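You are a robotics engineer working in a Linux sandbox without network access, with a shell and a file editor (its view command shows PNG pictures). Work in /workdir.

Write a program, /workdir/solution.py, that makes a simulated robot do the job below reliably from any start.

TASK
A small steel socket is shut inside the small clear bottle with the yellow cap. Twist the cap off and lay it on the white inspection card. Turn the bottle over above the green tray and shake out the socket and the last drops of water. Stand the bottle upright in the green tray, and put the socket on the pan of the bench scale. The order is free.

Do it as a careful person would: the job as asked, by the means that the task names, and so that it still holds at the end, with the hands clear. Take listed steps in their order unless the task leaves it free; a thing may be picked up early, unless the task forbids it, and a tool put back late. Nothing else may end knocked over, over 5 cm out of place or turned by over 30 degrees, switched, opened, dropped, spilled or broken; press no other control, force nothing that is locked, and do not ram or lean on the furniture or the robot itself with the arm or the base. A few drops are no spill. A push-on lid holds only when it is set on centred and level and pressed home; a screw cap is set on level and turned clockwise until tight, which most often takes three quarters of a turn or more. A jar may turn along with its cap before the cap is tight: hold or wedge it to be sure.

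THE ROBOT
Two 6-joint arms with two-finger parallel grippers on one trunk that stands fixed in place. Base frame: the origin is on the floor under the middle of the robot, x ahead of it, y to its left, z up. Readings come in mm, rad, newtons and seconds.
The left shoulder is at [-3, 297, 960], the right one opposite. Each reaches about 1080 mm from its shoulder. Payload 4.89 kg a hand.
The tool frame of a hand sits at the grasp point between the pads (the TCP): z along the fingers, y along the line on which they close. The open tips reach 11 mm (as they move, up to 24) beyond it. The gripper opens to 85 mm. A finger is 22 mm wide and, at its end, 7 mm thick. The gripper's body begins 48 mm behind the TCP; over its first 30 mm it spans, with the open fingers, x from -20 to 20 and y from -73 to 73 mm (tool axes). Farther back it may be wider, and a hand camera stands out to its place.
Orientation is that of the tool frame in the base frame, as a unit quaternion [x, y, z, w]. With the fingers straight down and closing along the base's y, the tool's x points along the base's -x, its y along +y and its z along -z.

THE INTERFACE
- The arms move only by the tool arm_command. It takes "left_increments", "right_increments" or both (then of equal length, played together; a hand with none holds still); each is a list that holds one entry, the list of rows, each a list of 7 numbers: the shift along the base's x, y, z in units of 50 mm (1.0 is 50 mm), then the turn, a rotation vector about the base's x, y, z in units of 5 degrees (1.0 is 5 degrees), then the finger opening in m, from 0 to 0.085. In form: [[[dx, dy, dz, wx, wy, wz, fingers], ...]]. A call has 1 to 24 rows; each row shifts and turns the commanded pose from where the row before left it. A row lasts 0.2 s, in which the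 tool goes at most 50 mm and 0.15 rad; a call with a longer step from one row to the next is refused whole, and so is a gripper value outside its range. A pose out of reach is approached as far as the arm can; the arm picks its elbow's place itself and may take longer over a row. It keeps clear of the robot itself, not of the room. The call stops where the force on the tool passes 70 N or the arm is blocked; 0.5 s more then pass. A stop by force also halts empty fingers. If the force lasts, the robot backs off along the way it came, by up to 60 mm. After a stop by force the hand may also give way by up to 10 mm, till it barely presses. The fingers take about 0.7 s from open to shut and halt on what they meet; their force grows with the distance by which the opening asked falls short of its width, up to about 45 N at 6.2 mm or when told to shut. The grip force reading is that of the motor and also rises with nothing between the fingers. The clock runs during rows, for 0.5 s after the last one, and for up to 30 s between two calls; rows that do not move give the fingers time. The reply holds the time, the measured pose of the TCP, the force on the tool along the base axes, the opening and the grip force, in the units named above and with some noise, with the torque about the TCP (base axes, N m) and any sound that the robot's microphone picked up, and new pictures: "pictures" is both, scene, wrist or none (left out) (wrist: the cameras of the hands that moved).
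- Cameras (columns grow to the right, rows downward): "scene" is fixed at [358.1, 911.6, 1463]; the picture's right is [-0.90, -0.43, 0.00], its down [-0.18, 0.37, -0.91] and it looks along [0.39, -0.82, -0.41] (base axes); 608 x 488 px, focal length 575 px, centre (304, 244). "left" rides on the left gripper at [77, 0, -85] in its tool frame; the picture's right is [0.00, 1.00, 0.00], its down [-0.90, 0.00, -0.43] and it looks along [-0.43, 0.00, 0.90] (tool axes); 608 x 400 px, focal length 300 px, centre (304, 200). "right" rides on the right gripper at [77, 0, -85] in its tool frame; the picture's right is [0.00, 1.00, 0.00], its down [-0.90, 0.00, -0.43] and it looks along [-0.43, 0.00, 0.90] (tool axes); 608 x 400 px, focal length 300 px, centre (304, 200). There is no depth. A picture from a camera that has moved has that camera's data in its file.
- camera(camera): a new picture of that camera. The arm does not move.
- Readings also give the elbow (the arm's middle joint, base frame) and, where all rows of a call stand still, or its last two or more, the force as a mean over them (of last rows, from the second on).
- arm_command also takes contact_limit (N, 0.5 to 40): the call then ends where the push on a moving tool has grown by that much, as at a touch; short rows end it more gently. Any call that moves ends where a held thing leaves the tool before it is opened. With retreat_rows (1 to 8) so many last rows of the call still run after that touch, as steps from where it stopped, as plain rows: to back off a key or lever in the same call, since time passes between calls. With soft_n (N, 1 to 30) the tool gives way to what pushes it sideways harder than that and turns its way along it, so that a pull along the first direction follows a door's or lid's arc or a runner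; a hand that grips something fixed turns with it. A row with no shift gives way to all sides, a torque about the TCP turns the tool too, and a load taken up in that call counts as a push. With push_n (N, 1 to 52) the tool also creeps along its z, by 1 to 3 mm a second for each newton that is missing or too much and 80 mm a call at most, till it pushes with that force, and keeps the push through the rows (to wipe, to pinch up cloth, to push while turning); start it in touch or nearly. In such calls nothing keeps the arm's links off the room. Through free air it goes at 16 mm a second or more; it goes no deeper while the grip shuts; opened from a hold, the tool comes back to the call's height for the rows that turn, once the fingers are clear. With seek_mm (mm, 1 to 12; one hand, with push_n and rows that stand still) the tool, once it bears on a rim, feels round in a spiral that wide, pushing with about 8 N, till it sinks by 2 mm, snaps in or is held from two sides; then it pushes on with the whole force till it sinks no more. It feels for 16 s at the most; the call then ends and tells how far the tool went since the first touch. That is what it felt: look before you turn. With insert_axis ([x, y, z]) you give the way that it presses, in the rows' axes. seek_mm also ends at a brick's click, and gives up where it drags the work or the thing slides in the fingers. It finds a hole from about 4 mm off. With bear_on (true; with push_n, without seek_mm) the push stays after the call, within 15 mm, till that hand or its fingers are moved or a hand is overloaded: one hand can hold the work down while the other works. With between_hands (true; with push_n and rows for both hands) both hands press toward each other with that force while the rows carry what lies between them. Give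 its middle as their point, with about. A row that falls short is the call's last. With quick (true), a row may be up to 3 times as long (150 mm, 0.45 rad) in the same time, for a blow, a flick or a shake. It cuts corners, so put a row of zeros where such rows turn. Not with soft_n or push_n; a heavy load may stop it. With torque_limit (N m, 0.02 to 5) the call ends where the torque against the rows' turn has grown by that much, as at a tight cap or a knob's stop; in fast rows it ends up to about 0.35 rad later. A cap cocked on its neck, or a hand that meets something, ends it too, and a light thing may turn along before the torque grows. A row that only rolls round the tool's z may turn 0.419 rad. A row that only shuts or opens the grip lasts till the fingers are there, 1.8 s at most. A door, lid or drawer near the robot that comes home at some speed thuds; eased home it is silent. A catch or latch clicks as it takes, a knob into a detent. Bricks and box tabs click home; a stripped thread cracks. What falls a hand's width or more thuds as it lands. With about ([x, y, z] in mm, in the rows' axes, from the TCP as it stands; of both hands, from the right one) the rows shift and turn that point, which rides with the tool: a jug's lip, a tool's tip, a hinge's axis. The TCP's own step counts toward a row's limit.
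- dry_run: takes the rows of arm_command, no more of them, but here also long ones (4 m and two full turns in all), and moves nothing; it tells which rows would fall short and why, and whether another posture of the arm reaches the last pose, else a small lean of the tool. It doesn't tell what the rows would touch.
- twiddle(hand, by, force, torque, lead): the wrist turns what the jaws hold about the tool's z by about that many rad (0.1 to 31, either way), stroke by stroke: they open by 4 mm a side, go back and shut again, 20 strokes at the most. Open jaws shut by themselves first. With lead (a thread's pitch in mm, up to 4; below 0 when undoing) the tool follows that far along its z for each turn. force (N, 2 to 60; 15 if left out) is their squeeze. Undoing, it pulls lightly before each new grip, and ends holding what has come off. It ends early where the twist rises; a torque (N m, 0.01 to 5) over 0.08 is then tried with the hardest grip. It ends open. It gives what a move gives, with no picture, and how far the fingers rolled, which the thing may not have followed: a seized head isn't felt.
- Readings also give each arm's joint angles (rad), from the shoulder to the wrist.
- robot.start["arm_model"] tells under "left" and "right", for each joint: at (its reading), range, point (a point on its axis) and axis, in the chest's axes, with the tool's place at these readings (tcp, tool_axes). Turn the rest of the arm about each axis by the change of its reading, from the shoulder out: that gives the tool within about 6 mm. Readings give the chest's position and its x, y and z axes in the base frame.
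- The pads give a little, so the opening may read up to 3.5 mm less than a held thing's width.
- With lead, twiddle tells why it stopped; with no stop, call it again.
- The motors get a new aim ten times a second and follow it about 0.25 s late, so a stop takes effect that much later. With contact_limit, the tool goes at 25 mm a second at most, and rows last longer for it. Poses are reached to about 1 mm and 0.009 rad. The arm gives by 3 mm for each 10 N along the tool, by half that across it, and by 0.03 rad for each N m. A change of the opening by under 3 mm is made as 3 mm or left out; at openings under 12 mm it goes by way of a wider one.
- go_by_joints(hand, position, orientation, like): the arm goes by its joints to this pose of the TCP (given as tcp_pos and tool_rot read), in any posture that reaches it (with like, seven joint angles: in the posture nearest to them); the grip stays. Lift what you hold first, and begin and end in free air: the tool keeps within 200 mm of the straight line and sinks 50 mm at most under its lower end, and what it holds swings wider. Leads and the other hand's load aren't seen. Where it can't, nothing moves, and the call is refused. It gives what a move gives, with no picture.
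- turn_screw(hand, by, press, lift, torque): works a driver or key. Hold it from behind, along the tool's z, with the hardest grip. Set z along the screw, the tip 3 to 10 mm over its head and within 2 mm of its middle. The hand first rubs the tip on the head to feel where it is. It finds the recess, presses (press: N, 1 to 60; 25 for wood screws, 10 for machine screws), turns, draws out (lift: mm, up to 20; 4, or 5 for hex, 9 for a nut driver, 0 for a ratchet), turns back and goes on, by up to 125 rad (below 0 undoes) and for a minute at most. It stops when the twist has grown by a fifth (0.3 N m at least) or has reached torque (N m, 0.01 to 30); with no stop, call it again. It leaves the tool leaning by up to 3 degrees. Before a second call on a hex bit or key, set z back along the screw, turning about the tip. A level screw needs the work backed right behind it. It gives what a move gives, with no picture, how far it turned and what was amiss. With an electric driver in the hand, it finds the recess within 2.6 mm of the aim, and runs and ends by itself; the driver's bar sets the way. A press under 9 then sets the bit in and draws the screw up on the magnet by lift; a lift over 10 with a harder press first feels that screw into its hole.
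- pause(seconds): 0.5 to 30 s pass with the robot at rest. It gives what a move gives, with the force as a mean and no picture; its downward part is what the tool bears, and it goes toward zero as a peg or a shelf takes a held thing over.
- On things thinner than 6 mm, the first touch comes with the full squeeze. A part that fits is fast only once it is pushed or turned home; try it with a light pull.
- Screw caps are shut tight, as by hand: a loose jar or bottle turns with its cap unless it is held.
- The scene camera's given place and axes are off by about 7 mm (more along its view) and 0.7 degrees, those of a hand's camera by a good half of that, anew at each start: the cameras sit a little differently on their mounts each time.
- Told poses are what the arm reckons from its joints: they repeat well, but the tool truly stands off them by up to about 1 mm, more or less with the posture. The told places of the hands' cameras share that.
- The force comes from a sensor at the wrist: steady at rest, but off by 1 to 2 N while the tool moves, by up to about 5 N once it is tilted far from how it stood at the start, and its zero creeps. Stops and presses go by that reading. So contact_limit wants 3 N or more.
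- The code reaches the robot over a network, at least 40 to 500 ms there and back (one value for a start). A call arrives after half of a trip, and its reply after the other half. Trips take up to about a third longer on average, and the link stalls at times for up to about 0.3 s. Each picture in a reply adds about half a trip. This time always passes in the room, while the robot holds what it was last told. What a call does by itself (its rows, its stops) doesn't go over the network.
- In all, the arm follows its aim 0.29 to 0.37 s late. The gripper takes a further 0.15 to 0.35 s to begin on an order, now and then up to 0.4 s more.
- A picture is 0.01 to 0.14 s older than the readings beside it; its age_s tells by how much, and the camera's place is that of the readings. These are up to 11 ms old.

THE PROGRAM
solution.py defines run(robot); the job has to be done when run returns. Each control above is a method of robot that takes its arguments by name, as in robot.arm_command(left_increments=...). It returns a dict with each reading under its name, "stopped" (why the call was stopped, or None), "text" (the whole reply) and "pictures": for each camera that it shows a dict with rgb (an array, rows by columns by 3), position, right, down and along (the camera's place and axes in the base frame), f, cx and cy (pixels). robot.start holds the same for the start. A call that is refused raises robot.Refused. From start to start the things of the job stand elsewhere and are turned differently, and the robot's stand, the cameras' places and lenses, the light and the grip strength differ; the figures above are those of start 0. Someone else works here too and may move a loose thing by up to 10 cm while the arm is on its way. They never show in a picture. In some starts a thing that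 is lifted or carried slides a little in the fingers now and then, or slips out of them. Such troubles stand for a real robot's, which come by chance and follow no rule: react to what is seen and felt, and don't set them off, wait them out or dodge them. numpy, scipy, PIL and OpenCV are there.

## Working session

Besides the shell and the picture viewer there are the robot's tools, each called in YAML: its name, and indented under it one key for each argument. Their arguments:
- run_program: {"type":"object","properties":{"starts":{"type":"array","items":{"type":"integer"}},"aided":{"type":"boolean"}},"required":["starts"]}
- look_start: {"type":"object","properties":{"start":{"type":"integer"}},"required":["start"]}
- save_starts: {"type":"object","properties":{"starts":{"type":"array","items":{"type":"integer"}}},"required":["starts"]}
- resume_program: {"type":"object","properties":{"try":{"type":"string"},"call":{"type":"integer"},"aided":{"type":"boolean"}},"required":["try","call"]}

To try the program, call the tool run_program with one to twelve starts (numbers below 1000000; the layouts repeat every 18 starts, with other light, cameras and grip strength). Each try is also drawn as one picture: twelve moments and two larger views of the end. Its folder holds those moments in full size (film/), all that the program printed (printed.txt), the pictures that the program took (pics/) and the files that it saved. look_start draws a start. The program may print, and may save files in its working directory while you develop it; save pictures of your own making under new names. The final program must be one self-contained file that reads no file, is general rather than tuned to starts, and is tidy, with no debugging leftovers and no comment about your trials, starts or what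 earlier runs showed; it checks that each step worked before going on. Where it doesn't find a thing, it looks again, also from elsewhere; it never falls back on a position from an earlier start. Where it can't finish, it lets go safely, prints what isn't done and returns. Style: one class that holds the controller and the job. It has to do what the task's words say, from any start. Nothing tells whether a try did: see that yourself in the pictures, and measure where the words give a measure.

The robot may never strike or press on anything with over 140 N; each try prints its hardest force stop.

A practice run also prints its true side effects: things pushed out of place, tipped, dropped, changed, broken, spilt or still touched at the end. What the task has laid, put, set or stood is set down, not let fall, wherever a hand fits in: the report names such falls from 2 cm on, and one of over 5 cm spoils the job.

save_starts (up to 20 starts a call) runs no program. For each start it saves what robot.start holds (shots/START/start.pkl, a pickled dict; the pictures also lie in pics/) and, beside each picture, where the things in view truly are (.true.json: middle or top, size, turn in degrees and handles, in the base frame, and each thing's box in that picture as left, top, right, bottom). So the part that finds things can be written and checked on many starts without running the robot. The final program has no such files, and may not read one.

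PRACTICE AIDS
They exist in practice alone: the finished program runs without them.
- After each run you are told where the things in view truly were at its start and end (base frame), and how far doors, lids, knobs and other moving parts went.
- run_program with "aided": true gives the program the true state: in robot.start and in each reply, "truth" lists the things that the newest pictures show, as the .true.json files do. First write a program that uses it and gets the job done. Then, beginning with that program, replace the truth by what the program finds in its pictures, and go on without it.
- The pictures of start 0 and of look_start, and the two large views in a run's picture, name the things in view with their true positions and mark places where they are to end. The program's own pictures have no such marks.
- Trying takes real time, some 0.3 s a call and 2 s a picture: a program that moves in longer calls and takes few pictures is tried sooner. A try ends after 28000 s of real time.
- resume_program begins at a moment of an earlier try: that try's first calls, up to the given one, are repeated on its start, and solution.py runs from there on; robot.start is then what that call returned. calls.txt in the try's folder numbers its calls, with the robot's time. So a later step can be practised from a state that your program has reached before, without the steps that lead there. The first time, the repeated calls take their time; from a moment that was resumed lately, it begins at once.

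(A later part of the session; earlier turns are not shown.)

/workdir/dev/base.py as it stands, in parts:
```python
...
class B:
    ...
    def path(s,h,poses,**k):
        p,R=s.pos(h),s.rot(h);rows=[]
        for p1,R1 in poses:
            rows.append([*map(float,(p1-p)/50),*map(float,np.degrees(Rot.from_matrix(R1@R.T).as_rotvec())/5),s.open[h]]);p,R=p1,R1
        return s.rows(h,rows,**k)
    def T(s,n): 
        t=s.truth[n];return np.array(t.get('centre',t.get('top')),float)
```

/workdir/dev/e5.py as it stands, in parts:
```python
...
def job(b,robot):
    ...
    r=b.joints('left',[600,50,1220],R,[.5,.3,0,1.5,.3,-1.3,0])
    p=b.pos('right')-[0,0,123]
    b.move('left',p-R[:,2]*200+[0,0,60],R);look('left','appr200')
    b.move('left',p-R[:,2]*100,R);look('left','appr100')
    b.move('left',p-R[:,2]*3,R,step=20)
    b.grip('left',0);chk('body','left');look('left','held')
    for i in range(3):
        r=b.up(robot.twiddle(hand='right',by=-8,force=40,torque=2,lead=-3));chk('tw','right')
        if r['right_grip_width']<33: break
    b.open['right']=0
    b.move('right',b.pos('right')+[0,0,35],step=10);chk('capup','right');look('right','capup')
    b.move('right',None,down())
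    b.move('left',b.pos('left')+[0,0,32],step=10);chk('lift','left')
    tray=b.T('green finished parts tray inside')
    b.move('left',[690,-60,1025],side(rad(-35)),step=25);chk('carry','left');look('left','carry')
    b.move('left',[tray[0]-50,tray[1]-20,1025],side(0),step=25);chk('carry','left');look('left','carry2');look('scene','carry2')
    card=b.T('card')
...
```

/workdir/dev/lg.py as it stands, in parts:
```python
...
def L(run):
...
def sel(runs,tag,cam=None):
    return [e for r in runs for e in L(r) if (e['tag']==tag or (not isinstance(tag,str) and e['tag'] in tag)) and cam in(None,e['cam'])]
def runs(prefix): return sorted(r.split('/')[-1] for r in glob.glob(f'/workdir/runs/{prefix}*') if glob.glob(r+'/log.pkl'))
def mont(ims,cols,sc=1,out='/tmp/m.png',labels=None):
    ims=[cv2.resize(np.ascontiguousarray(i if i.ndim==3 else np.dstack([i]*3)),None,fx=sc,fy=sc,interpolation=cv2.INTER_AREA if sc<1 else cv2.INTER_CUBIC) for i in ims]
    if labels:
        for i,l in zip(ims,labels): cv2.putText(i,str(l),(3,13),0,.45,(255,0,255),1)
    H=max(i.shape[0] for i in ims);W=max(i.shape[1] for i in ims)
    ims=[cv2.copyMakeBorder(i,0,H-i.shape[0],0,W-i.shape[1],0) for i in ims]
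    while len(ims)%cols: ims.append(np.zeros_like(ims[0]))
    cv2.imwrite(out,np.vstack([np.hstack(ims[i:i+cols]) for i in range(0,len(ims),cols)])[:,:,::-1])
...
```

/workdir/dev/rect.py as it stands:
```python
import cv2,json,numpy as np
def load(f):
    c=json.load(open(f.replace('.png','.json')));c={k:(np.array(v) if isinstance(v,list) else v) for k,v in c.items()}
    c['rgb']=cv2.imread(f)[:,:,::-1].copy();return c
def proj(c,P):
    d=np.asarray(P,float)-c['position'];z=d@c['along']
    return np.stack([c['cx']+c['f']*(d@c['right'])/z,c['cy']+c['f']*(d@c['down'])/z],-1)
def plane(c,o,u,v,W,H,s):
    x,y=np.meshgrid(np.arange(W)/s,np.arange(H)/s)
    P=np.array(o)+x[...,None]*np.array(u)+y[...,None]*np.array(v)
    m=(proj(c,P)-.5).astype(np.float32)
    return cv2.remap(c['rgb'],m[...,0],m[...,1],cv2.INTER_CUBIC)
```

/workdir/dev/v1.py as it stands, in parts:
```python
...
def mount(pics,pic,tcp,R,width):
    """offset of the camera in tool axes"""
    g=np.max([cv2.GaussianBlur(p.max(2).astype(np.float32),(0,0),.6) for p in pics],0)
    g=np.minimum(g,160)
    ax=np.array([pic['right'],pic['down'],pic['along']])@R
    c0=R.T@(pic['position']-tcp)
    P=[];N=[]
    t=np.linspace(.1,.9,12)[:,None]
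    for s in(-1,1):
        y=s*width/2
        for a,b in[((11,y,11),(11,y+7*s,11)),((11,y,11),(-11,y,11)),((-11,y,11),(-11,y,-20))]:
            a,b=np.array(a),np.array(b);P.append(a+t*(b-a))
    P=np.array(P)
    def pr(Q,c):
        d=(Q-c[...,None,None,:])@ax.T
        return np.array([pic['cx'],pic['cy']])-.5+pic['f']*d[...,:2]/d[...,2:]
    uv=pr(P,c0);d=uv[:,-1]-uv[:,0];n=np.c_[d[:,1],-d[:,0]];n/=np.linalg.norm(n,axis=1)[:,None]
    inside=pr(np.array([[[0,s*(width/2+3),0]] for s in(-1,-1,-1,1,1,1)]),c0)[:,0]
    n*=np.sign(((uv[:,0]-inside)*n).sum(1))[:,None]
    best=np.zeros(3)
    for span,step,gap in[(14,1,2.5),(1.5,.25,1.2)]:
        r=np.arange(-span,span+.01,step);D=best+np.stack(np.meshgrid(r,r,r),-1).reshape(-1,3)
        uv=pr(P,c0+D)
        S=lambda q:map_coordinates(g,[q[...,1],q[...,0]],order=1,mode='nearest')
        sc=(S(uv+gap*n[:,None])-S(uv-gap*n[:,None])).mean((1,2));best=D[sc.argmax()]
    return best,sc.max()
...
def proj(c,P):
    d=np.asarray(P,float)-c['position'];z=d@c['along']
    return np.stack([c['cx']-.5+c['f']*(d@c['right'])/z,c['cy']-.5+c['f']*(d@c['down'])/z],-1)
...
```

View /tmp/m.png

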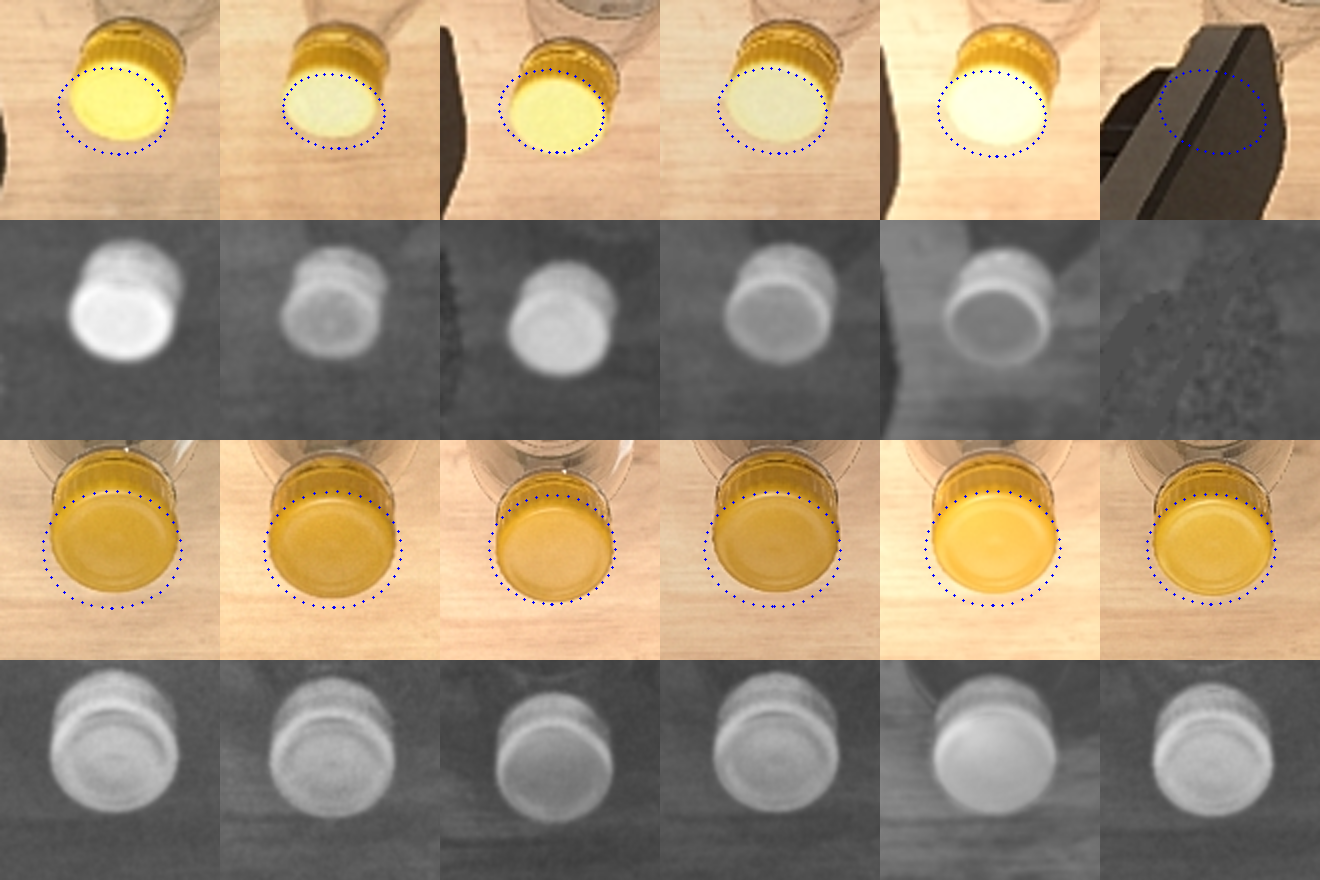

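save_starts:
  starts: [18,19,20,21,22,23,24,25,26,27,28,29,30,31,32,33,34,35,36,37]

```text
shots/18: start.pkl, pics/000_scene.true.json, pics/000_right.true.json, pics/000_left.true.json
shots/19: start.pkl, pics/000_scene.true.json, pics/000_right.true.json, pics/000_left.true.json
shots/20: start.pkl, pics/000_scene.true.json, pics/000_right.true.json, pics/000_left.true.json
shots/21: start.pkl, pics/000_scene.true.json, pics/000_right.true.json, pics/000_left.true.json
shots/22: start.pkl, pics/000_scene.true.json, pics/000_right.true.json, pics/000_left.true.json
shots/23: start.pkl, pics/000_scene.true.json, pics/000_right.true.json, pics/000_left.true.json
shots/24: start.pkl, pics/000_scene.true.json, pics/000_right.true.json, pics/000_left.true.json
shots/25: start.pkl, pics/000_scene.true.json, pics/000_right.true.json, pics/000_left.true.json
shots/26: start.pkl, pics/000_scene.true.json, pics/000_right.true.json, pics/000_left.true.json
shots/27: start.pkl, pics/000_scene.true.json, pics/000_right.true.json, pics/000_left.true.json
shots/28: start.pkl, pics/000_scene.true.json, pics/000_right.true.json, pics/000_left.true.json
shots/29: start.pkl, pics/000_scene.true.json, pics/000_right.true.json, pics/000_left.true.json
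shots/30: start.pkl, pics/000_scene.true.json, pics/000_right.true.json, pics/000_left.true.json
shots/31: start.pkl, pics/000_scene.true.json, pics/000_right.true.json, pics/000_left.true.json
shots/32: start.pkl, pics/000_scene.true.json, pics/000_right.true.json, pics/000_left.true.json
shots/33: start.pkl, pics/000_scene.true.json, pics/000_right.true.json, pics/000_left.true.json
shots/34: start.pkl, pics/000_scene.true.json, pics/000_right.true.json, pics/000_left.true.json
shots/35: start.pkl, pics/000_scene.true.json, pics/000_right.true.json, pics/000_left.true.json
shots/36: start.pkl, pics/000_scene.true.json, pics/000_right.true.json, pics/000_left.true.json
shots/37: start.pkl, pics/000_scene.true.json, pics/000_right.true.json, pics/000_left.true.json
```

```bash
cd /workdir; sed -i 's/\[(14,1,2.5),(1.5,.25,1.2)\]/[(15,1.5,3.5),(2,.5,1.5),(.6,.15,1.1)]/' dev/v1.py; python3 - <<'E'
import sys,time;sys.path.insert(0,'dev')
from lg import *
from v1 import *
np.set_printoptions(precision=2,suppress=True,linewidth=200)
O=[];M=[];ims=[];F=[]
for i in range(38):
    s=pickle.load(open(f'shots/{i}/start.pkl','rb'))
    for h in('left','right'):
        R=Rotation.from_quat(s[h+'_tool_rot']).as_matrix();p=s['pictures'][h];tcp=np.array(s[h+'_tcp_pos'])
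        off,sc=mount([p['rgb']],p,tcp,R,85);O.append(np.r_[off,sc]);M.append(np.r_[R.T@(p['position']-tcp),R.T@p['along']]);F.append(p['f'])
        if i<3:
            c=dict(p);c['position']=c['position']+R@off
            im=cv2.resize(p['rgb'][225:345,385:485],None,fx=3,fy=3,interpolation=cv2.INTER_CUBIC)
            for q in [(11,42.5,11),(11,49.5,11),(-11,42.5,11),(-11,42.5,-20),(11,42.5,-20)]:
                u,v=proj(c,tcp+R@q);cv2.circle(im,(int((u+.5-385)*3),int((v+.5-225)*3)),2,(255,0,0),-1)
            ims.append(im)
O=np.array(O);print(O.mean(0),np.median(O,0),O.std(0),O.min(0),O.max(0));print(np.mean(M,0),np.std(M,0),np.mean(M,0)[3:]*100,set(F))
mont(ims,6,.9)
E
```

```text
[ 0.43  0.14  2.3  49.21] [ 1.    0.03  2.5  49.95] [3.52 2.53 4.6  5.51] [-8.3  -5.65 -9.1  28.95] [ 7.7   6.   16.6  63.29]
[ 76.82  -0.02 -84.67  -0.43  -0.     0.9 ] [0.42 0.4  0.39 0.   0.   0.  ] [-43.02  -0.01  90.27] {299.6}
```

View /tmp/m.png

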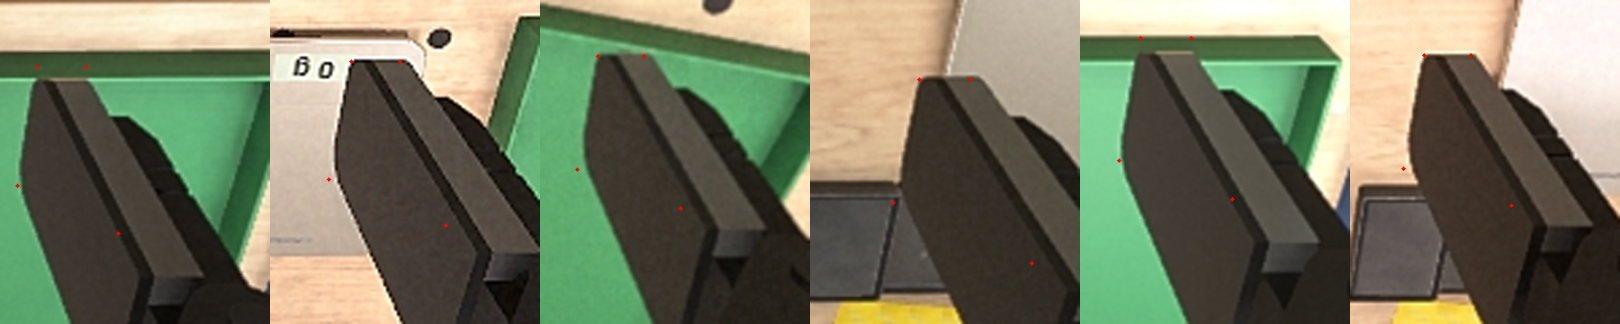

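```bash
cd /workdir; cat > dev/fitfinger.py <<'E'
import sys,time;sys.path.insert(0,'dev')
from lg import *
from v1 import *
from scipy.optimize import minimize
np.set_printoptions(precision=2,suppress=True,linewidth=200)
AX=np.array([[0,1,0],[-.9027,0,-.4302],[-.4302,0,.9027]]);C0=np.array([76.82,0,-84.67])
D=[]
for i in range(38):
    s=pickle.load(open(f'shots/{i}/start.pkl','rb'))
    for h in('left','right'):
        R=Rotation.from_quat(s[h+'_tool_rot']).as_matrix();p=s['pictures'][h];tcp=np.array(s[h+'_tcp_pos'])
        off,sc=mount([p['rgb']],p,tcp,R,85)
        g=cv2.GaussianBlur(p['rgb'].max(2).astype(np.float32),(0,0),.6)
        D.append([np.minimum(g,130),off])
def pr(Q,c):
    d=(Q-c)@AX.T;return np.array([303.5,199.5])+299.6*d[...,:2]/d[...,2:]
t=np.linspace(.15,.85,10)[:,None]
def pts(sh):
    P=[]
    for s in(-1,1):
        y=s*42.5;T=np.array([sh[0],y,sh[1]]);A=np.array([sh[2],y,sh[3]]);B=np.array([sh[4],y,sh[5]]);B2=np.array([sh[6],y,5]);C=np.array([sh[7],y,-20])
        for a,b in[(T+[0,s,0],T+[0,6*s,0]),(A,B),(B2,C)]: P.append(a+t*(b-a))
    return np.array(P)
def score(g,off,P):
    uv=pr(P,C0+off);d=uv[:,-1]-uv[:,0];n=np.c_[d[:,1],-d[:,0]];n/=np.linalg.norm(n,axis=1)[:,None]
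    n*=np.array([-1,1,1,1,-1,-1])[:,None]
    S=lambda q:map_coordinates(g,[q[...,1],q[...,0]],order=1,mode='nearest')
    return (S(uv+1.2*n[:,None])-S(uv-1.2*n[:,None])).mean()
sh=np.array([11,11,11,11,-11,11,-11,-11.])
print(score(D[2][0],D[2][1],pts(sh)))
for it in range(6):
    f=lambda x:-np.mean([score(g,o,pts(np.array([11,x[0],11,x[1],-9,x[2],x[3],x[4]]))) for g,o in D[::2]])
    r=minimize(f,sh[[1,3,5,6,7]],method='Powell',options=dict(xtol=.03,ftol=1e-3,direc=np.eye(5)*.5))
    x=r.x;sh=np.array([11,x[0],11,x[1],-9,x[2],x[3],x[4]]);P=pts(sh)
    for d in D:
        r=minimize(lambda o:-score(d[0],o,P),d[1],method='Nelder-Mead',options=dict(xatol=.05,fatol=.05,initial_simplex=d[1]+np.r_[np.zeros((1,3)),np.eye(3)]));d[1]=r.x
    O=np.array([d[1] for d in D]);print(sh,np.mean([score(g,o,P) for g,o in D]),O.mean(0),np.median(O,0),O.std(0))
E
time python3 dev/fitfinger.py
```

```text
29.979347
[ 11.    10.56  11.    10.29  -9.    10.87 -10.02 -10.98] 36.768627 [0.67 0.12 2.07] [1.13 0.05 2.12] [3.32 2.47 4.56]
[ 11.    10.56  11.    10.65  -9.    10.59 -10.07 -10.6 ] 37.718292 [0.74 0.08 2.02] [1.06 0.03 2.14] [3.28 2.47 4.54]
[ 11.    10.56  11.    10.7   -9.    10.62  -9.89 -10.48] 38.198277 [0.81 0.05 2.01] [1.12 0.04 2.17] [3.25 2.48 4.53]
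[ 11.    10.56  11.    10.76  -9.    10.63  -9.7  -10.36] 39.006256 [0.88 0.01 1.98] [1.1  0.02 2.27] [3.17 2.46 4.49]
[ 11.    10.55  11.    10.92  -9.    10.64  -9.3  -10.24] 40.847878 [ 1.02 -0.05  2.02] [ 1.26 -0.02  2.45] [3.07 2.48 4.51]
[11.   10.33 11.   11.09 -9.   10.79 -8.93 -9.73] 47.430054 [ 1.24 -0.09  2.09] [ 1.27 -0.04  2.35] [3.03 2.45 4.5 ]
real	0m41.636s
user	0m37.952s
sys	0m3.821s
```

```bash
cd /workdir; python3 - <<'E'
import sys,time;sys.path.insert(0,'dev')
from lg import *
np.set_printoptions(precision=2,suppress=True,linewidth=200)
AX=np.array([[0,1,0],[-.9027,0,-.4302],[-.4302,0,.9027]]);C0=np.array([76.82,0,-84.67])
for r in ['006_start1','006_start2','006_start3']:
    e=sel([r],'cap1135','right')[0];g=e['pic']['rgb'].max(2).astype(np.float32)
    from skimage import measure
E
python3 - <<'E'
import sys,time;sys.path.insert(0,'/workdir/dev')
from lg import *
np.set_printoptions(precision=2,suppress=True,linewidth=200)
AX=np.array([[0,1,0],[-.9027,0,-.4302],[-.4302,0,.9027]]);C0=np.array([76.82,0,-84.67])
for r in ['006_start1','006_start2','006_start3']:
    e=sel([r],'cap1135','right')[0];g=e['pic']['rgb'].max(2).astype(np.float32)
    print(r,e['st']['right_grip_width'])
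    # left finger: inner edge col per row, top edge
    def edge(row,s):
        l=g[row,304::s];i=np.argmax(l<110);a,b=l[i-1],l[i];return 304+s*(i-1+(a-110)/(a-b))
    top=min(r for r in range(215,290) if (g[r,150:300]<110).any())
    print('top',top)
    for row in list(range(top,top+6))+list(range(top+6,top+110,8)):
        print(row,round(edge(row,-1),1),round(edge(row,1),1),end=' | ')
    print()
E
```

```text
006_start1 85.1
top 255
255 193.9 425.3 | 256 194.7 424.9 | 257 195.0 424.4 | 258 195.3 424.3 | 259 195.6 424.0 | 260 195.9 423.9 | 261 195.9 423.8 | 269 197.5 421.8 | 277 199.0 410.5 | 285 200.9 419.1 | 293 201.0 419.0 | 301 199.3 420.9 | 309 196.1 424.8 | 317 192.5 428.3 | 325 189.1 370.4 | 333 186.0 424.3 | 341 182.6 429.6 | 349 179.1 443.6 | 357 176.0 447.0 | 
006_start2 85.2
top 246
246 205.7 412.2 | 247 206.9 411.9 | 248 207.2 411.5 | 249 207.8 411.0 | 250 208.0 410.9 | 251 208.0 410.9 | 252 208.1 410.6 | 260 209.5 409.0 | 268 211.0 407.8 | 276 212.0 406.0 | 284 211.5 407.0 | 292 209.1 410.0 | 300 206.1 413.5 | 308 203.0 417.1 | 316 199.5 420.9 | 324 196.5 418.0 | 332 193.1 421.2 | 340 190.1 426.4 | 348 187.0 400.0 | 
006_start3 85.1
top 259
259 187.3 414.6 | 260 188.3 413.8 | 261 189.2 413.3 | 262 189.4 412.8 | 263 190.1 412.8 | 264 190.2 412.8 | 265 190.2 412.6 | 273 192.2 405.4 | 281 193.4 406.7 | 289 195.2 407.7 | 297 195.2 407.8 | 305 193.3 409.8 | 313 190.2 413.6 | 321 186.7 356.0 | 329 183.2 417.9 | 337 179.7 421.0 | 345 176.2 426.8 | 353 172.8 398.0 | 361 169.2 433.8 | Traceback (most recent call last):
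  File "<stdin>", line 7, in <module>
ModuleNotFoundError: No module named 'skimage'
```

```bash
cd /workdir; python3 - <<'E'
import re
s=open('dev/fitfinger.py').read()
s=s[:s.index('sh=np.array([11,11')]+'''
def mk(x): return np.array([x[0],x[1],x[0],x[1],-7,x[1],x[2],x[2]])
def fit(g,P):
    best=np.zeros(3)
    uv=pr(P,C0);d=uv[:,-1]-uv[:,0];n=np.c_[d[:,1],-d[:,0]];n/=np.linalg.norm(n,axis=1)[:,None];n*=np.array([-1,1,1,1,-1,-1])[:,None]
    for span,step,gap in[(15,1.5,3.5),(2,.5,1.5),(.6,.15,1.1)]:
        r=np.arange(-span,span+.01,step);Dd=best+np.stack(np.meshgrid(r,r,r),-1).reshape(-1,3)
        uv=pr(P,(C0+Dd)[:,None,None,:])
        S=lambda q:map_coordinates(g,[q[...,1],q[...,0]],order=1,mode='nearest')
        sc=(S(uv+gap*n[:,None])-S(uv-gap*n[:,None])).mean(2);k=sc.mean(1).argmax();best=Dd[k]
    return best,sc[k]
for x in [(9.5,9,-9.5),(9,9,-9),(8.5,9,-8.5),(9.5,9,-8)]:
    R=[fit(g,pts(mk(x))) for g,o in D]
    O=np.array([r[0] for r in R]);print(x,np.mean([r[1] for r in R],0),O.mean(0),np.median(O,0),O.std(0))
'''
open('dev/fitfinger2.py','w').write(s)
E
time python3 dev/fitfinger2.py
```

```text
(9.5, 9, -9.5) [45.5  57.16 56.93 43.07 55.19 48.49] [ 0.58 -0.12 -0.16] [ 0.58 -0.07  0.  ] [3.05 2.46 4.63]
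(9, 9, -9) [46.22 51.7  52.04 39.15 50.69 43.89] [ 0.61 -0.14 -0.52] [ 0.4  -0.07 -0.25] [2.99 2.47 4.62]
(8.5, 9, -8.5) [41.99 39.49 40.05 36.83 46.13 31.89] [ 0.64 -0.2  -0.85] [ 0.38  0.05 -0.55] [3.05 2.51 4.67]
(9.5, 9, -8) [44.12 47.43 41.78 38.75 45.65 38.56] [ 1.33 -0.13 -0.68] [ 1.18  0.   -0.45] [3.01 2.48 4.63]
real	0m45.258s
user	0m41.307s
sys	0m4.072s
```

```bash
cd /workdir; sed -i 's/^for x in .*/for x in [(10,9,-10),(9.5,9,-10.5),(10.5,9,-10.5),(9.5,9,-11)]:/' dev/fitfinger2.py; python3 dev/fitfinger2.py
```

```text
(10, 9, -10) [36.56 55.41 45.36 41.88 53.16 38.47] [ 0.62 -0.12  0.13] [ 0.73 -0.15  0.28] [3.03 2.45 4.58]
(9.5, 9, -10.5) [36.5  55.52 45.33 41.86 53.3  38.24] [ 0.12 -0.12  0.13] [ 0.23 -0.15  0.28] [3.02 2.45 4.58]
(10.5, 9, -10.5) [32.46 54.6  25.8  39.78 53.32 18.61] [ 0.95 -0.08  0.02] [ 1.08 -0.32  0.38] [3.17 2.48 4.46]
(9.5, 9, -11) [34.12 55.11 33.4  40.89 52.38 26.51] [ 0.04 -0.12  0.13] [ 0.05 -0.17  0.43] [3.05 2.46 4.5 ]
```

```bash
cd /workdir; python3 - <<'E'
import sys;sys.path.insert(0,'dev')
from lg import *
from rect import plane
ims=[]
R=runs('006')
for tag,cam,o,z in [('survey','left',(540,-150),898),('pan1140','left',(540,-150),898),('pan1020','left',(540,-150),898),('survey','right',(540,-440),882)]:
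    a=[];b=[]
    for e in sel(R,tag,cam):
        im=plane(e['pic'],[o[0],o[1],z],[0,1,0],[1,0,0],200,190,.5);f=im.astype(float)
        a.append(im);b.append(np.clip((f[...,0]-f[...,2])/(f[...,0]+10)*500+30,0,255).astype(np.uint8))
    ims+=a+b[:3]
mont(ims,9)
E
```

```text
(no output)
```

View /tmp/m.png

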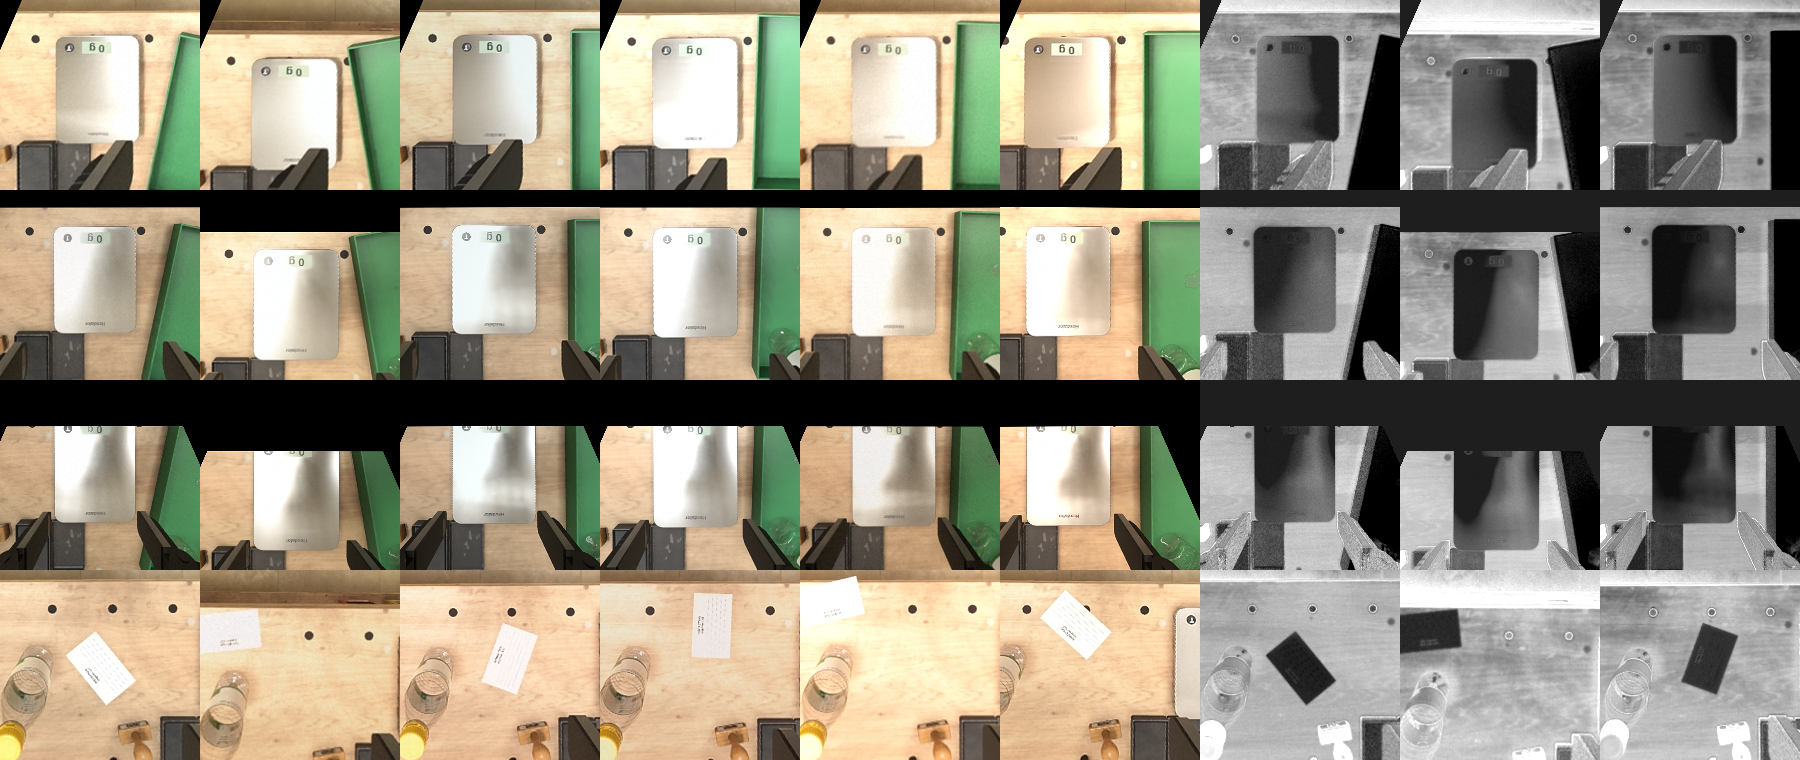

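```bash
cd /workdir; cat > dev/p1_vision.py <<'E'
"""Get a steel socket out of a capped bottle and onto a bench scale.

The right hand works the cap from above while the left hand holds the bottle from the side.
The left hand then empties the bottle over the tray, stands it there and takes the socket
to the scale.  Lengths are in mm, angles in rad, and places in the robot's base frame.
"""
import cv2
import numpy as np
from scipy.ndimage import map_coordinates
from scipy.optimize import least_squares
from scipy.spatial.transform import Rotation

LEFT, RIGHT = "left", "right"
UP = np.array([0.0, 0.0, 1.0])

# The things of the job.
BOTTLE_HEIGHT, BOTTLE_RADIUS, CAPPED_HEIGHT = 213.0, 32.0, 216.0
CAP_HEIGHT, CAP_RADIUS = 13.0, 15.0
CARD_SIZE, CARD_HEIGHT = (127.0, 76.0), 2.0
TRAY_SIZE, TRAY_HEIGHT, TRAY_FLOOR, TRAY_WALL = (340.0, 250.0), 32.0, 4.0, 5.0
SCALE_SIZE, SCALE_HEIGHT, PAN_OFFSET, DISPLAY_OFFSET = (220.0, 170.0), 18.0, 18.0, 86.0
SOCKET_LENGTH, SOCKET_RADIUS = 28.0, 8.5

# The hand, in its tool frame.
CAMERA_PLACE = np.array([76.8, 0.0, -84.7])
CAMERA_AXES = np.array([[0.0, 1.0, 0.0], [-0.9027, 0.0, -0.4302], [-0.4302, 0.0, 0.9027]])
FULL_OPENING = 85.0
TIP_REACH = 24.0            # of nearly shut fingers, beyond the TCP


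# ---------------------------------------------------------------------------- geometry

def heading(yaw):
    return np.array([np.cos(yaw), np.sin(yaw), 0.0])


def at_height(point, z):
    return np.array([point[0], point[1], z], float)


def apart(a, b):
    """Level distance between two points."""
    return float(np.hypot(a[0] - b[0], a[1] - b[1]))


def from_above(yaw=0.0, lean=0.0):
    """Fingers down, leaning towards yaw; the camera sits behind them and looks that way too."""
    return Rotation.from_euler("ZY", [yaw, -lean]).as_matrix() @ np.diag([-1.0, 1.0, -1.0])


def from_side(yaw=0.0, roll=0.0):
    """Fingers level along yaw, with the camera on top until the hand is rolled."""
    level = np.column_stack([UP, heading(yaw - np.pi / 2), heading(yaw)])
    return level @ Rotation.from_rotvec(roll * UP).as_matrix()


def grid(*axes):
    return np.stack(np.meshgrid(*axes, indexing="ij"), -1).reshape(-1, len(axes))


def steps(span, step):
    return step * np.arange(-round(span / step), round(span / step) + 1)


# ---------------------------------------------------------------------------- pictures
# A view is a camera's picture as the robot gives it, with "axes" (right, down, along)
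# and "clear", the mask of the pixels that the robot itself doesn't cover.

def project(view, points):
    local = (np.asarray(points) - view["position"]) @ view["axes"].T
    scale = view["f"] / np.maximum(local[..., 2:], 1.0)
    return local[..., :2] * scale + [view["cx"] - 0.5, view["cy"] - 0.5]


def ray(view, pixels):
    """Directions through the pixels, one unit long along the camera's axis."""
    offset = (np.asarray(pixels, float) + 0.5 - [view["cx"], view["cy"]]) / view["f"]
    return offset @ view["axes"][:2] + view["axes"][2]


def on_level(view, pixels, z):
    rays = ray(view, pixels)
    return view["position"] + rays * (z - view["position"][2]) / np.minimum(rays[..., 2:], -1e-3)


def sample(image, pixels):
    """Values of a one-channel image at the pixels; NaN outside it."""
    flat = pixels.reshape(len(pixels), -1, 2).astype(np.float32)
    values = cv2.remap(image, flat, None, cv2.INTER_LINEAR, borderValue=np.nan)
    return values.reshape(pixels.shape[:-1])


def channels(view, blur=0.7):
    return cv2.split(cv2.GaussianBlur(view["rgb"].astype(np.float32), (0, 0), blur))


def yellowness(view):
    r, g, b = channels(view)
    return (2 * g - b - r) / (r + 10) * (r > 0.93 * g) * (r > 60)


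def greenness(view):
    r, g, b = channels(view)
    return (g - np.maximum(r, b)) / (g + 20)


def paleness(view):
    """Near 1 for white and for steel, about 0.65 for wood, 0 for dark things."""
    rgb = np.array(channels(view))
    return rgb.min(0) / (rgb.max(0) + 1) * np.clip((rgb.max(0) - 70) / 50, 0, 1)


def hide_hand(view, opening, holding):
    """Take the camera's own fingers, and what they hold, out of the clear mask."""
    cover = np.zeros(view["clear"].shape, np.uint8)
    tip = TIP_REACH + 3 - 13 * (opening / FULL_OPENING) ** 2
    inner = 0.0 if holding else opening / 2 - 3
    for side in (-1, 1):
        corners = np.array([[20 if holding else 13, inner, tip], [13, opening / 2 + 12, tip],
                            [-13, inner, tip], [-20, 0.6 * inner, -45],
                            [20, 80, -30], [-20, 80, -45]]) * [1, side, 1]
        pixels = project(view, view["tcp"] + corners @ view["tool"].T)
        cv2.fillConvexPoly(cover, cv2.convexHull(pixels.astype(np.int32)), 1)
    view["clear"] &= cover == 0


def hide_rod(view, start, end, radius):
    """Take a round bar between two points out of the clear mask."""
    turn = np.linspace(0, 2 * np.pi, 12, endpoint=False)[:, None]
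    axis = (end - start) / np.linalg.norm(end - start)
    across = np.linalg.svd(axis[None])[2][1:]
    ring = 1.04 * radius * (np.cos(turn) * across[0] + np.sin(turn) * across[1])
    points = np.vstack([start + ring, end + ring])
    points = points[(points - view["position"]) @ view["axes"][2] > 20]
    if len(points) > 2:
        cover = np.zeros(view["clear"].shape, np.uint8)
        cv2.fillConvexPoly(cover, cv2.convexHull(project(view, points).astype(np.int32)), 1)
        view["clear"] &= cover == 0


def mount_error(pictures):
    """How far a hand camera sits off its told place, from the outline of the open fingertips."""
    light = np.max([picture["rgb"].max(2) for picture in pictures], 0).astype(np.float32)
    light = np.minimum(cv2.GaussianBlur(light, (0, 0), 0.6), 130)
    lens = dict(pictures[0], position=CAMERA_PLACE, axes=CAMERA_AXES)
    share = np.linspace(0.15, 0.85, 10)[:, None]
    points, outward = [], []
    for side in (-1, 1):
        y = side * FULL_OPENING / 2
        for ends in ([[9.5, y + side, 9], [9.5, y + 6 * side, 9]], [[9.5, y, 9], [-7, y, 9]],
                     [[-9.5, y, 5], [-9.5, y, -20]]):
            ends = np.array(ends)
            first, last = project(lens, ends)
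            normal = (last - first)[::-1] * [1, -1] / np.linalg.norm(last - first)
            points.append(ends[0] + share * (ends[1] - ends[0]))
            outward.append(normal * np.sign(normal @ (first - project(lens, [0, y + 3 * side, 0]))))
    points, outward = np.array(points), np.array(outward)[:, None]
    error = np.zeros(3)
    for span, step, gap in ((15, 1.5, 3.5), (2, 0.5, 1.5), (0.6, 0.15, 1.1)):
        trials = error + grid(*[steps(span, step)] * 3)
        pixels = project(lens, points - trials[:, None, None])
        contrast = sample(light, pixels + gap * outward) - sample(light, pixels - gap * outward)
        error = trials[np.nan_to_num(contrast).mean((1, 2)).argmax()]
    return error


def find_caps(view, top=None):
    """Middles of the tops of all upright yellow caps in view, the best match first.

    Without a known height (top), the distance follows from the cap's size in the picture.
    """
    yellow = yellowness(view)
    plain = np.median(yellow[view["clear"]])
    mask = cv2.morphologyEx((yellow > max(plain, 0) + 0.11).astype(np.uint8), cv2.MORPH_OPEN,
                            np.ones((2, 2), np.uint8), anchor=(0, 0))
    mask = np.roll(mask, (1, 1), (0, 1))
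    turn = np.linspace(0, 2 * np.pi, 48, endpoint=False)
    normals = np.column_stack([np.cos(turn), np.sin(turn)])
    ring = np.column_stack([CAP_RADIUS * normals, np.full(48, -1.5)])
    inside = cv2.erode(view["clear"].astype(np.uint8), np.ones((3, 3), np.uint8), borderValue=0)
    found = []
    for contour in cv2.findContours(mask, cv2.RETR_EXTERNAL, cv2.CHAIN_APPROX_NONE)[0]:
        hull, edge = cv2.convexHull(contour), contour[:, 0]
        if cv2.contourArea(hull) < 120 or inside[edge[:, 1], edge[:, 0]].mean() < 0.9:
            continue
        blob = cv2.fillConvexPoly(np.zeros_like(mask), hull, 1) > 0
        if np.percentile(yellow[blob], 85) < plain + 0.2:
            continue
        extent = (edge @ normals.T).max(0)
        width = (extent[:24] + extent[24:]).min()
        guess = view["position"] + ray(view, edge.mean(0)) * 2 * CAP_RADIUS * view["f"] / width
        downward = project(view, guess - UP) - project(view, guess)
        upper = normals @ downward < 0.15 * np.linalg.norm(downward)

        def misfit(place):
            rim = ring + (place if top is None else at_height(place, top))
            outline = project(view, np.vstack([rim, rim - (CAP_HEIGHT + 1) * UP]))
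            return (outline @ normals.T).max(0) - extent

        place = least_squares(lambda p: misfit(p)[upper], guess).x
        flaw = np.sqrt(np.mean(misfit(place) ** 2 * np.where(upper, 1.0, 0.15))) / width
        if flaw < 0.05:
            found.append((flaw, place if top is None else at_height(place, top)))
    return [place for _, place in sorted(found, key=lambda entry: entry[0])]


def find_rectangle(view, feature, contrast, size, top, around, span, skirt=0.0):
    """Best fit (score, middle, yaw) of a level rectangle that outdoes its surround in a feature.

    A score of 1 means a step of at least `contrast` all round.  The sides that face the
    camera are looked for `skirt` lower down, at the foot of a box.
    """
    feature = np.where(view["clear"], feature, np.nan).astype(np.float32)
    half = np.array(size) / 2
    normals = np.repeat([[1.0, 0], [0, 1], [-1, 0], [0, -1]], 8, 0)
    outline = (normals + np.tile(np.linspace(-0.8, 0.8, 8), 4)[:, None] * normals[:, ::-1]) * half
    middle, yaw = np.array(around[:2], float), 0.0
    for reach, step, sweep, turn, gap in ((span, 8, 90, 4.5, 8), (10, 2, 5, 1.25, 4),
                                          (3, 0.75, 1.5, 0.5, 2)):
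        places = middle + grid(steps(reach, step), steps(reach, step))
        yaws = yaw + np.radians(steps(sweep, turn))
        scores = np.empty((len(yaws), len(places)))
        for row, trial in enumerate(yaws):
            spin = Rotation.from_rotvec(trial * UP).as_matrix()[:2, :2]
            edge, out = places[:, None] + outline @ spin.T, normals @ spin.T
            facing = ((view["position"][:2] - edge) * out).sum(-1, keepdims=True) > 0
            inner, outer = (sample(feature, project(view, np.concatenate(
                [edge + shift * out, top - skirt * facing], -1))) for shift in (-gap, gap))
            evidence = np.tanh(2 * (inner - outer) / contrast)
            seen = np.isfinite(evidence).sum(1)
            scores[row] = np.nansum(evidence, 1) / (0.6 * seen + 0.4 * len(outline))
        row, column = np.unravel_index(scores.argmax(), scores.shape)
        middle, yaw = places[column], yaws[row]
        if step == 2:
            score = scores.max()
    rows, columns = np.nonzero(scores > scores.max() - 0.02)
    return score, at_height(places[columns].mean(0), top), yaws[rows].mean()


def find_steel_on_green(view, floor):
    """Socket-sized patches that aren't green, ringed by green: (middle, yaw, length) each."""
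    r, g, _ = channels(view, 0.6)
    green = greenness(view) > 0.06
    mask = cv2.morphologyEx((g < 1.08 * r + 4).astype(np.uint8), cv2.MORPH_CLOSE,
                            np.ones((3, 3), np.uint8))
    count, labels, stats, _ = cv2.connectedComponentsWithStats(mask)
    found = []
    for label in range(1, count):
        if not 15 <= stats[label, cv2.CC_STAT_AREA] <= 6000:
            continue
        blob = labels == label
        surround = (cv2.dilate(blob.astype(np.uint8), np.ones((9, 9), np.uint8)) > 0) & ~blob
        if view["clear"][blob].mean() < 0.7 or green[surround].mean() < 0.5:
            continue
        points = on_level(view, np.argwhere(blob)[:, ::-1], floor + SOCKET_RADIUS + 2)[:, :2]
        spread, axes = np.linalg.eigh(np.cov(points.T))
        width, length = np.sqrt(12 * np.maximum(spread, 0))
        if 6 < width < 28 and 11 < length < 50:
            middle = at_height(points.mean(0), floor + SOCKET_RADIUS)
            flaw = abs(np.log(width * length / 400)) + max(0, np.mean((g - r)[blob]) + 5) / 10
            found.append((flaw, middle, np.arctan2(axes[1, 1], axes[0, 1]), length, width))
    return [entry[1:] for entry in sorted(found, key=lambda entry: entry[0])]
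E
cat > dev/tv.py <<'E'
import sys,time;sys.path.insert(0,'/workdir/dev')
from lg import L,sel,runs,mont
from p1_vision import *
import p1_vision
np.set_printoptions(precision=1,suppress=True,linewidth=200)
def mkview(e,off,holding=False):
    p=e['pic'];v=dict(p);v['axes']=np.array([p['right'],p['down'],p['along']]);v['clear']=np.ones(p['rgb'].shape[:2],bool)
    if e['cam']!='scene':
        v['tool']=v['axes'].T@CAMERA_AXES;v['tcp']=p['position']-v['tool']@CAMERA_PLACE
        v['position']=p['position']+v['tool']@off[e['cam']]
        w=e['st'][e['cam']+'_grip_width'];hide_hand(v,w,e['st'][e['cam']+'_grip_force']>20)
    return v
def offs(E):
    return {h:mount_error([e['pic'] for e in E if e['cam']==h and e['tag'] in('start','survey')]) for h in(LEFT,RIGHT)}
def T(e,n):
    t=e['T'].get(n);return None if t is None else np.array(t.get('centre',t.get('top')),float)
def dy(a,b): return round((np.degrees(a)-b+90)%180-90,1)
E
cat > dev/t1.py <<'E'
from tv import *
ims=[]
for r in runs('006'):
    E=L(r);off=offs(E);print(r,off)
    for e in E:
        v=mkview(e,off);tag=e['tag'];t=time.time()
        if e['cam']=='right' and tag in('survey','cap1190','cap1135','capdown'):
            b=at_height(T(e,'water bottle'),1096.3) if tag!='capdown' else T(e,'lid')+[0,0,6.5]
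            print('  ',tag,[q-b for q in find_caps(v)],[q-b for q in find_caps(v,b[2])])
        if e['cam']=='right' and tag in('survey','card1080','card970','capdown'):
            s,m,y=find_rectangle(v,paleness(v),.1,CARD_SIZE,882,[700,-260],250);print('     card',tag,round(s,2),m-T(e,'card'),round(time.time()-t,2))
        if (e['cam'],tag) in[('left','survey'),('left','pan1140'),('left','pan1020'),('right','watch')]:
            s,m,y=find_rectangle(v,paleness(v),.1,SCALE_SIZE,898,[720,40],250);print('     scale',tag,round(s,2),m-T(e,'bench scale pan')+[18,0,0],dy(y,0))
        if (e['cam'],tag) in[('left','survey'),('left','tray'),('left','sock1000'),('right','watch'),('scene','watch')]:
            s,m,y=find_rectangle(v,greenness(v),.12,TRAY_SIZE,912,[750,300],250,32);n='green finished parts tray';print('     tray',e['cam'],tag,round(s,2),(m-T(e,n))[:2],dy(y,e['T'][n]['yaw']))
        if tag in('upright','tray','sock1000','sock960') and T(e,'10 mm socket') is not None:
            print('     sock',e['cam'],tag,[((m-T(e,'10 mm socket'))[:2],round(np.degrees(y)),round(l),round(w)) for m,y,l,w in find_steel_on_green(v,884)])
        if r=='006_start1' and tag in('survey','card970','capdown','cap1108'):
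            im=v['rgb'].copy();im[~v['clear'],0]=255;ims.append(im)
mont(ims,3,.6)
E
cd dev; python3 t1.py | sed 's/array//g' > /tmp/o.txt; head -56 /tmp/o.txt
```

```text
006_start1 {'left': ([ 1.9,  0.7, -7.7]), 'right': ([-1.9, -2.5,  2.9])}
     scale survey 0.86 [-0.2  1.9  0. ] -0.4
     tray left survey 1.0 [-0.6 -0.7] -0.1
   survey [([-6.,  3.,  8.])] [([1.2, 0.5, 0. ])]
     card survey 1.0 [-1.3  1.9  0. ] 4.72
   cap1190 [([-1.1,  0.3,  2.5])] [([0.3, 0.4, 0. ])]
   cap1135 [([-0.3,  0. ,  0.7])] [([0.3, 0. , 0. ])]
     card card1080 1.0 [-0.8  0.4  0. ] 3.4
     card card970 0.83 [-1.2  1.1  0. ] 3.9
   capdown [([-1.6,  0.6,  1.2])] [([-1.2,  0.6,  0. ])]
     card capdown 1.0 [-0.5  0.6  0. ] 4.29
     scale watch 1.0 [-0.8 -1.5  0. ] 0.3
     tray right watch 0.79 [-1.9  2.1] -0.1
     tray scene watch 0.95 [-18.3  -2. ] -0.7
     sock left upright []
     sock right upright [(([-2.6, -0.2]), 162, 29, 16)]
     sock scene upright []
     tray left tray 0.97 [-1.  -2.1] -0.9
     sock left tray [(([-0.6, -0.6]), 170, 28, 12)]
     tray left sock1000 0.66 [ 0.  -0.4] 0.1
     sock left sock1000 [(([ 2.1, -1.4]), 168, 27, 12)]
     sock left sock960 [(([ 3. , -1.4]), 169, 26, 12)]
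     scale pan1140 1.0 [-0.8 -1.3  0. ] 0.1
     scale pan1020 0.85 [-1.5 -0.8  0. ] 0.3
006_start11 {'left': ([-2.8, -2.5,  4.3]), 'right': ([2. , 1.1, 2.7])}
     scale survey 0.8 [-0.9 -1.   0. ] -0.7
     tray left survey 1.0 [ 0.3 -2.1] -0.1
   survey [([ 0.5, -2.7, -2.7])] [([-2.5, -1.8,  0. ])]
     card survey 1.0 [-3.1 -1.9  0. ] 4.16
   cap1190 [([ 0.2, -0.9, -3.7])] [([-1.8, -0.8,  0. ])]
   cap1135 [([ 1.3, -0.4, -3.5])] [([-1.5, -0.3,  0. ])]
     card card1080 1.0 [-1.9 -0.3  0. ] 4.24
     card card970 0.88 [-1.2 -0.9  0. ] 3.68
   capdown [([  1.6,  -0.9, -13.5])] [([-3.7, -0.8,  0. ])]
     card capdown 1.0 [-1.7 -0.7  0. ] 4.06
     scale watch 0.94 [-1.6 -5.7  0. ] -0.2
     tray right watch 0.85 [-0.2 -5.4] -0.8
     tray scene watch 0.97 [11.3 -0. ] 1.5
     sock left upright []
     sock right upright [(([ 2.1, -5.9]), 179, 29, 16)]
     sock scene upright [(([12.1, -1.6]), 162, 35, 16)]
     tray left tray 1.0 [-0.1 -1.5] -0.1
     sock left tray [(([ 0.8, -0.6]), 174, 28, 11)]
     tray left sock1000 0.45 [ 2.6 -2.6] -1.0
     sock left sock1000 [(([ 1.6, -0.5]), 176, 28, 12)]
     sock left sock960 [(([ 1.8, -0.5]), 176, 29, 12)]
     scale pan1140 1.0 [ 0.4 -1.5  0. ] -0.5
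     scale pan1020 0.83 [-1.  -0.8  0. ] -1.1
006_start2 {'left': ([-2.3,  3.1, -2.2]), 'right': ([ 3.4, -2.5, -9.8])}
     scale survey 0.84 [2.2 2.8 0. ] -0.4
     tray left survey 1.0 [2.9 0.8] 0.1
   survey [([-5.2,  4.1, 10.1])] [([3.8, 1.1, 0. ])]
     card survey 1.0 [3.3 2.8 0. ] 3.57
   cap1190 [([ 2.1,  0.9, -1.7])] [([1.2, 0.9, 0. ])]
   cap1135 [([ 2.6,  0.8, -2.7])] [([0.6, 0.7, 0. ])]
     card card1080 1.0 [2.2 1.6 0. ] 3.56
```

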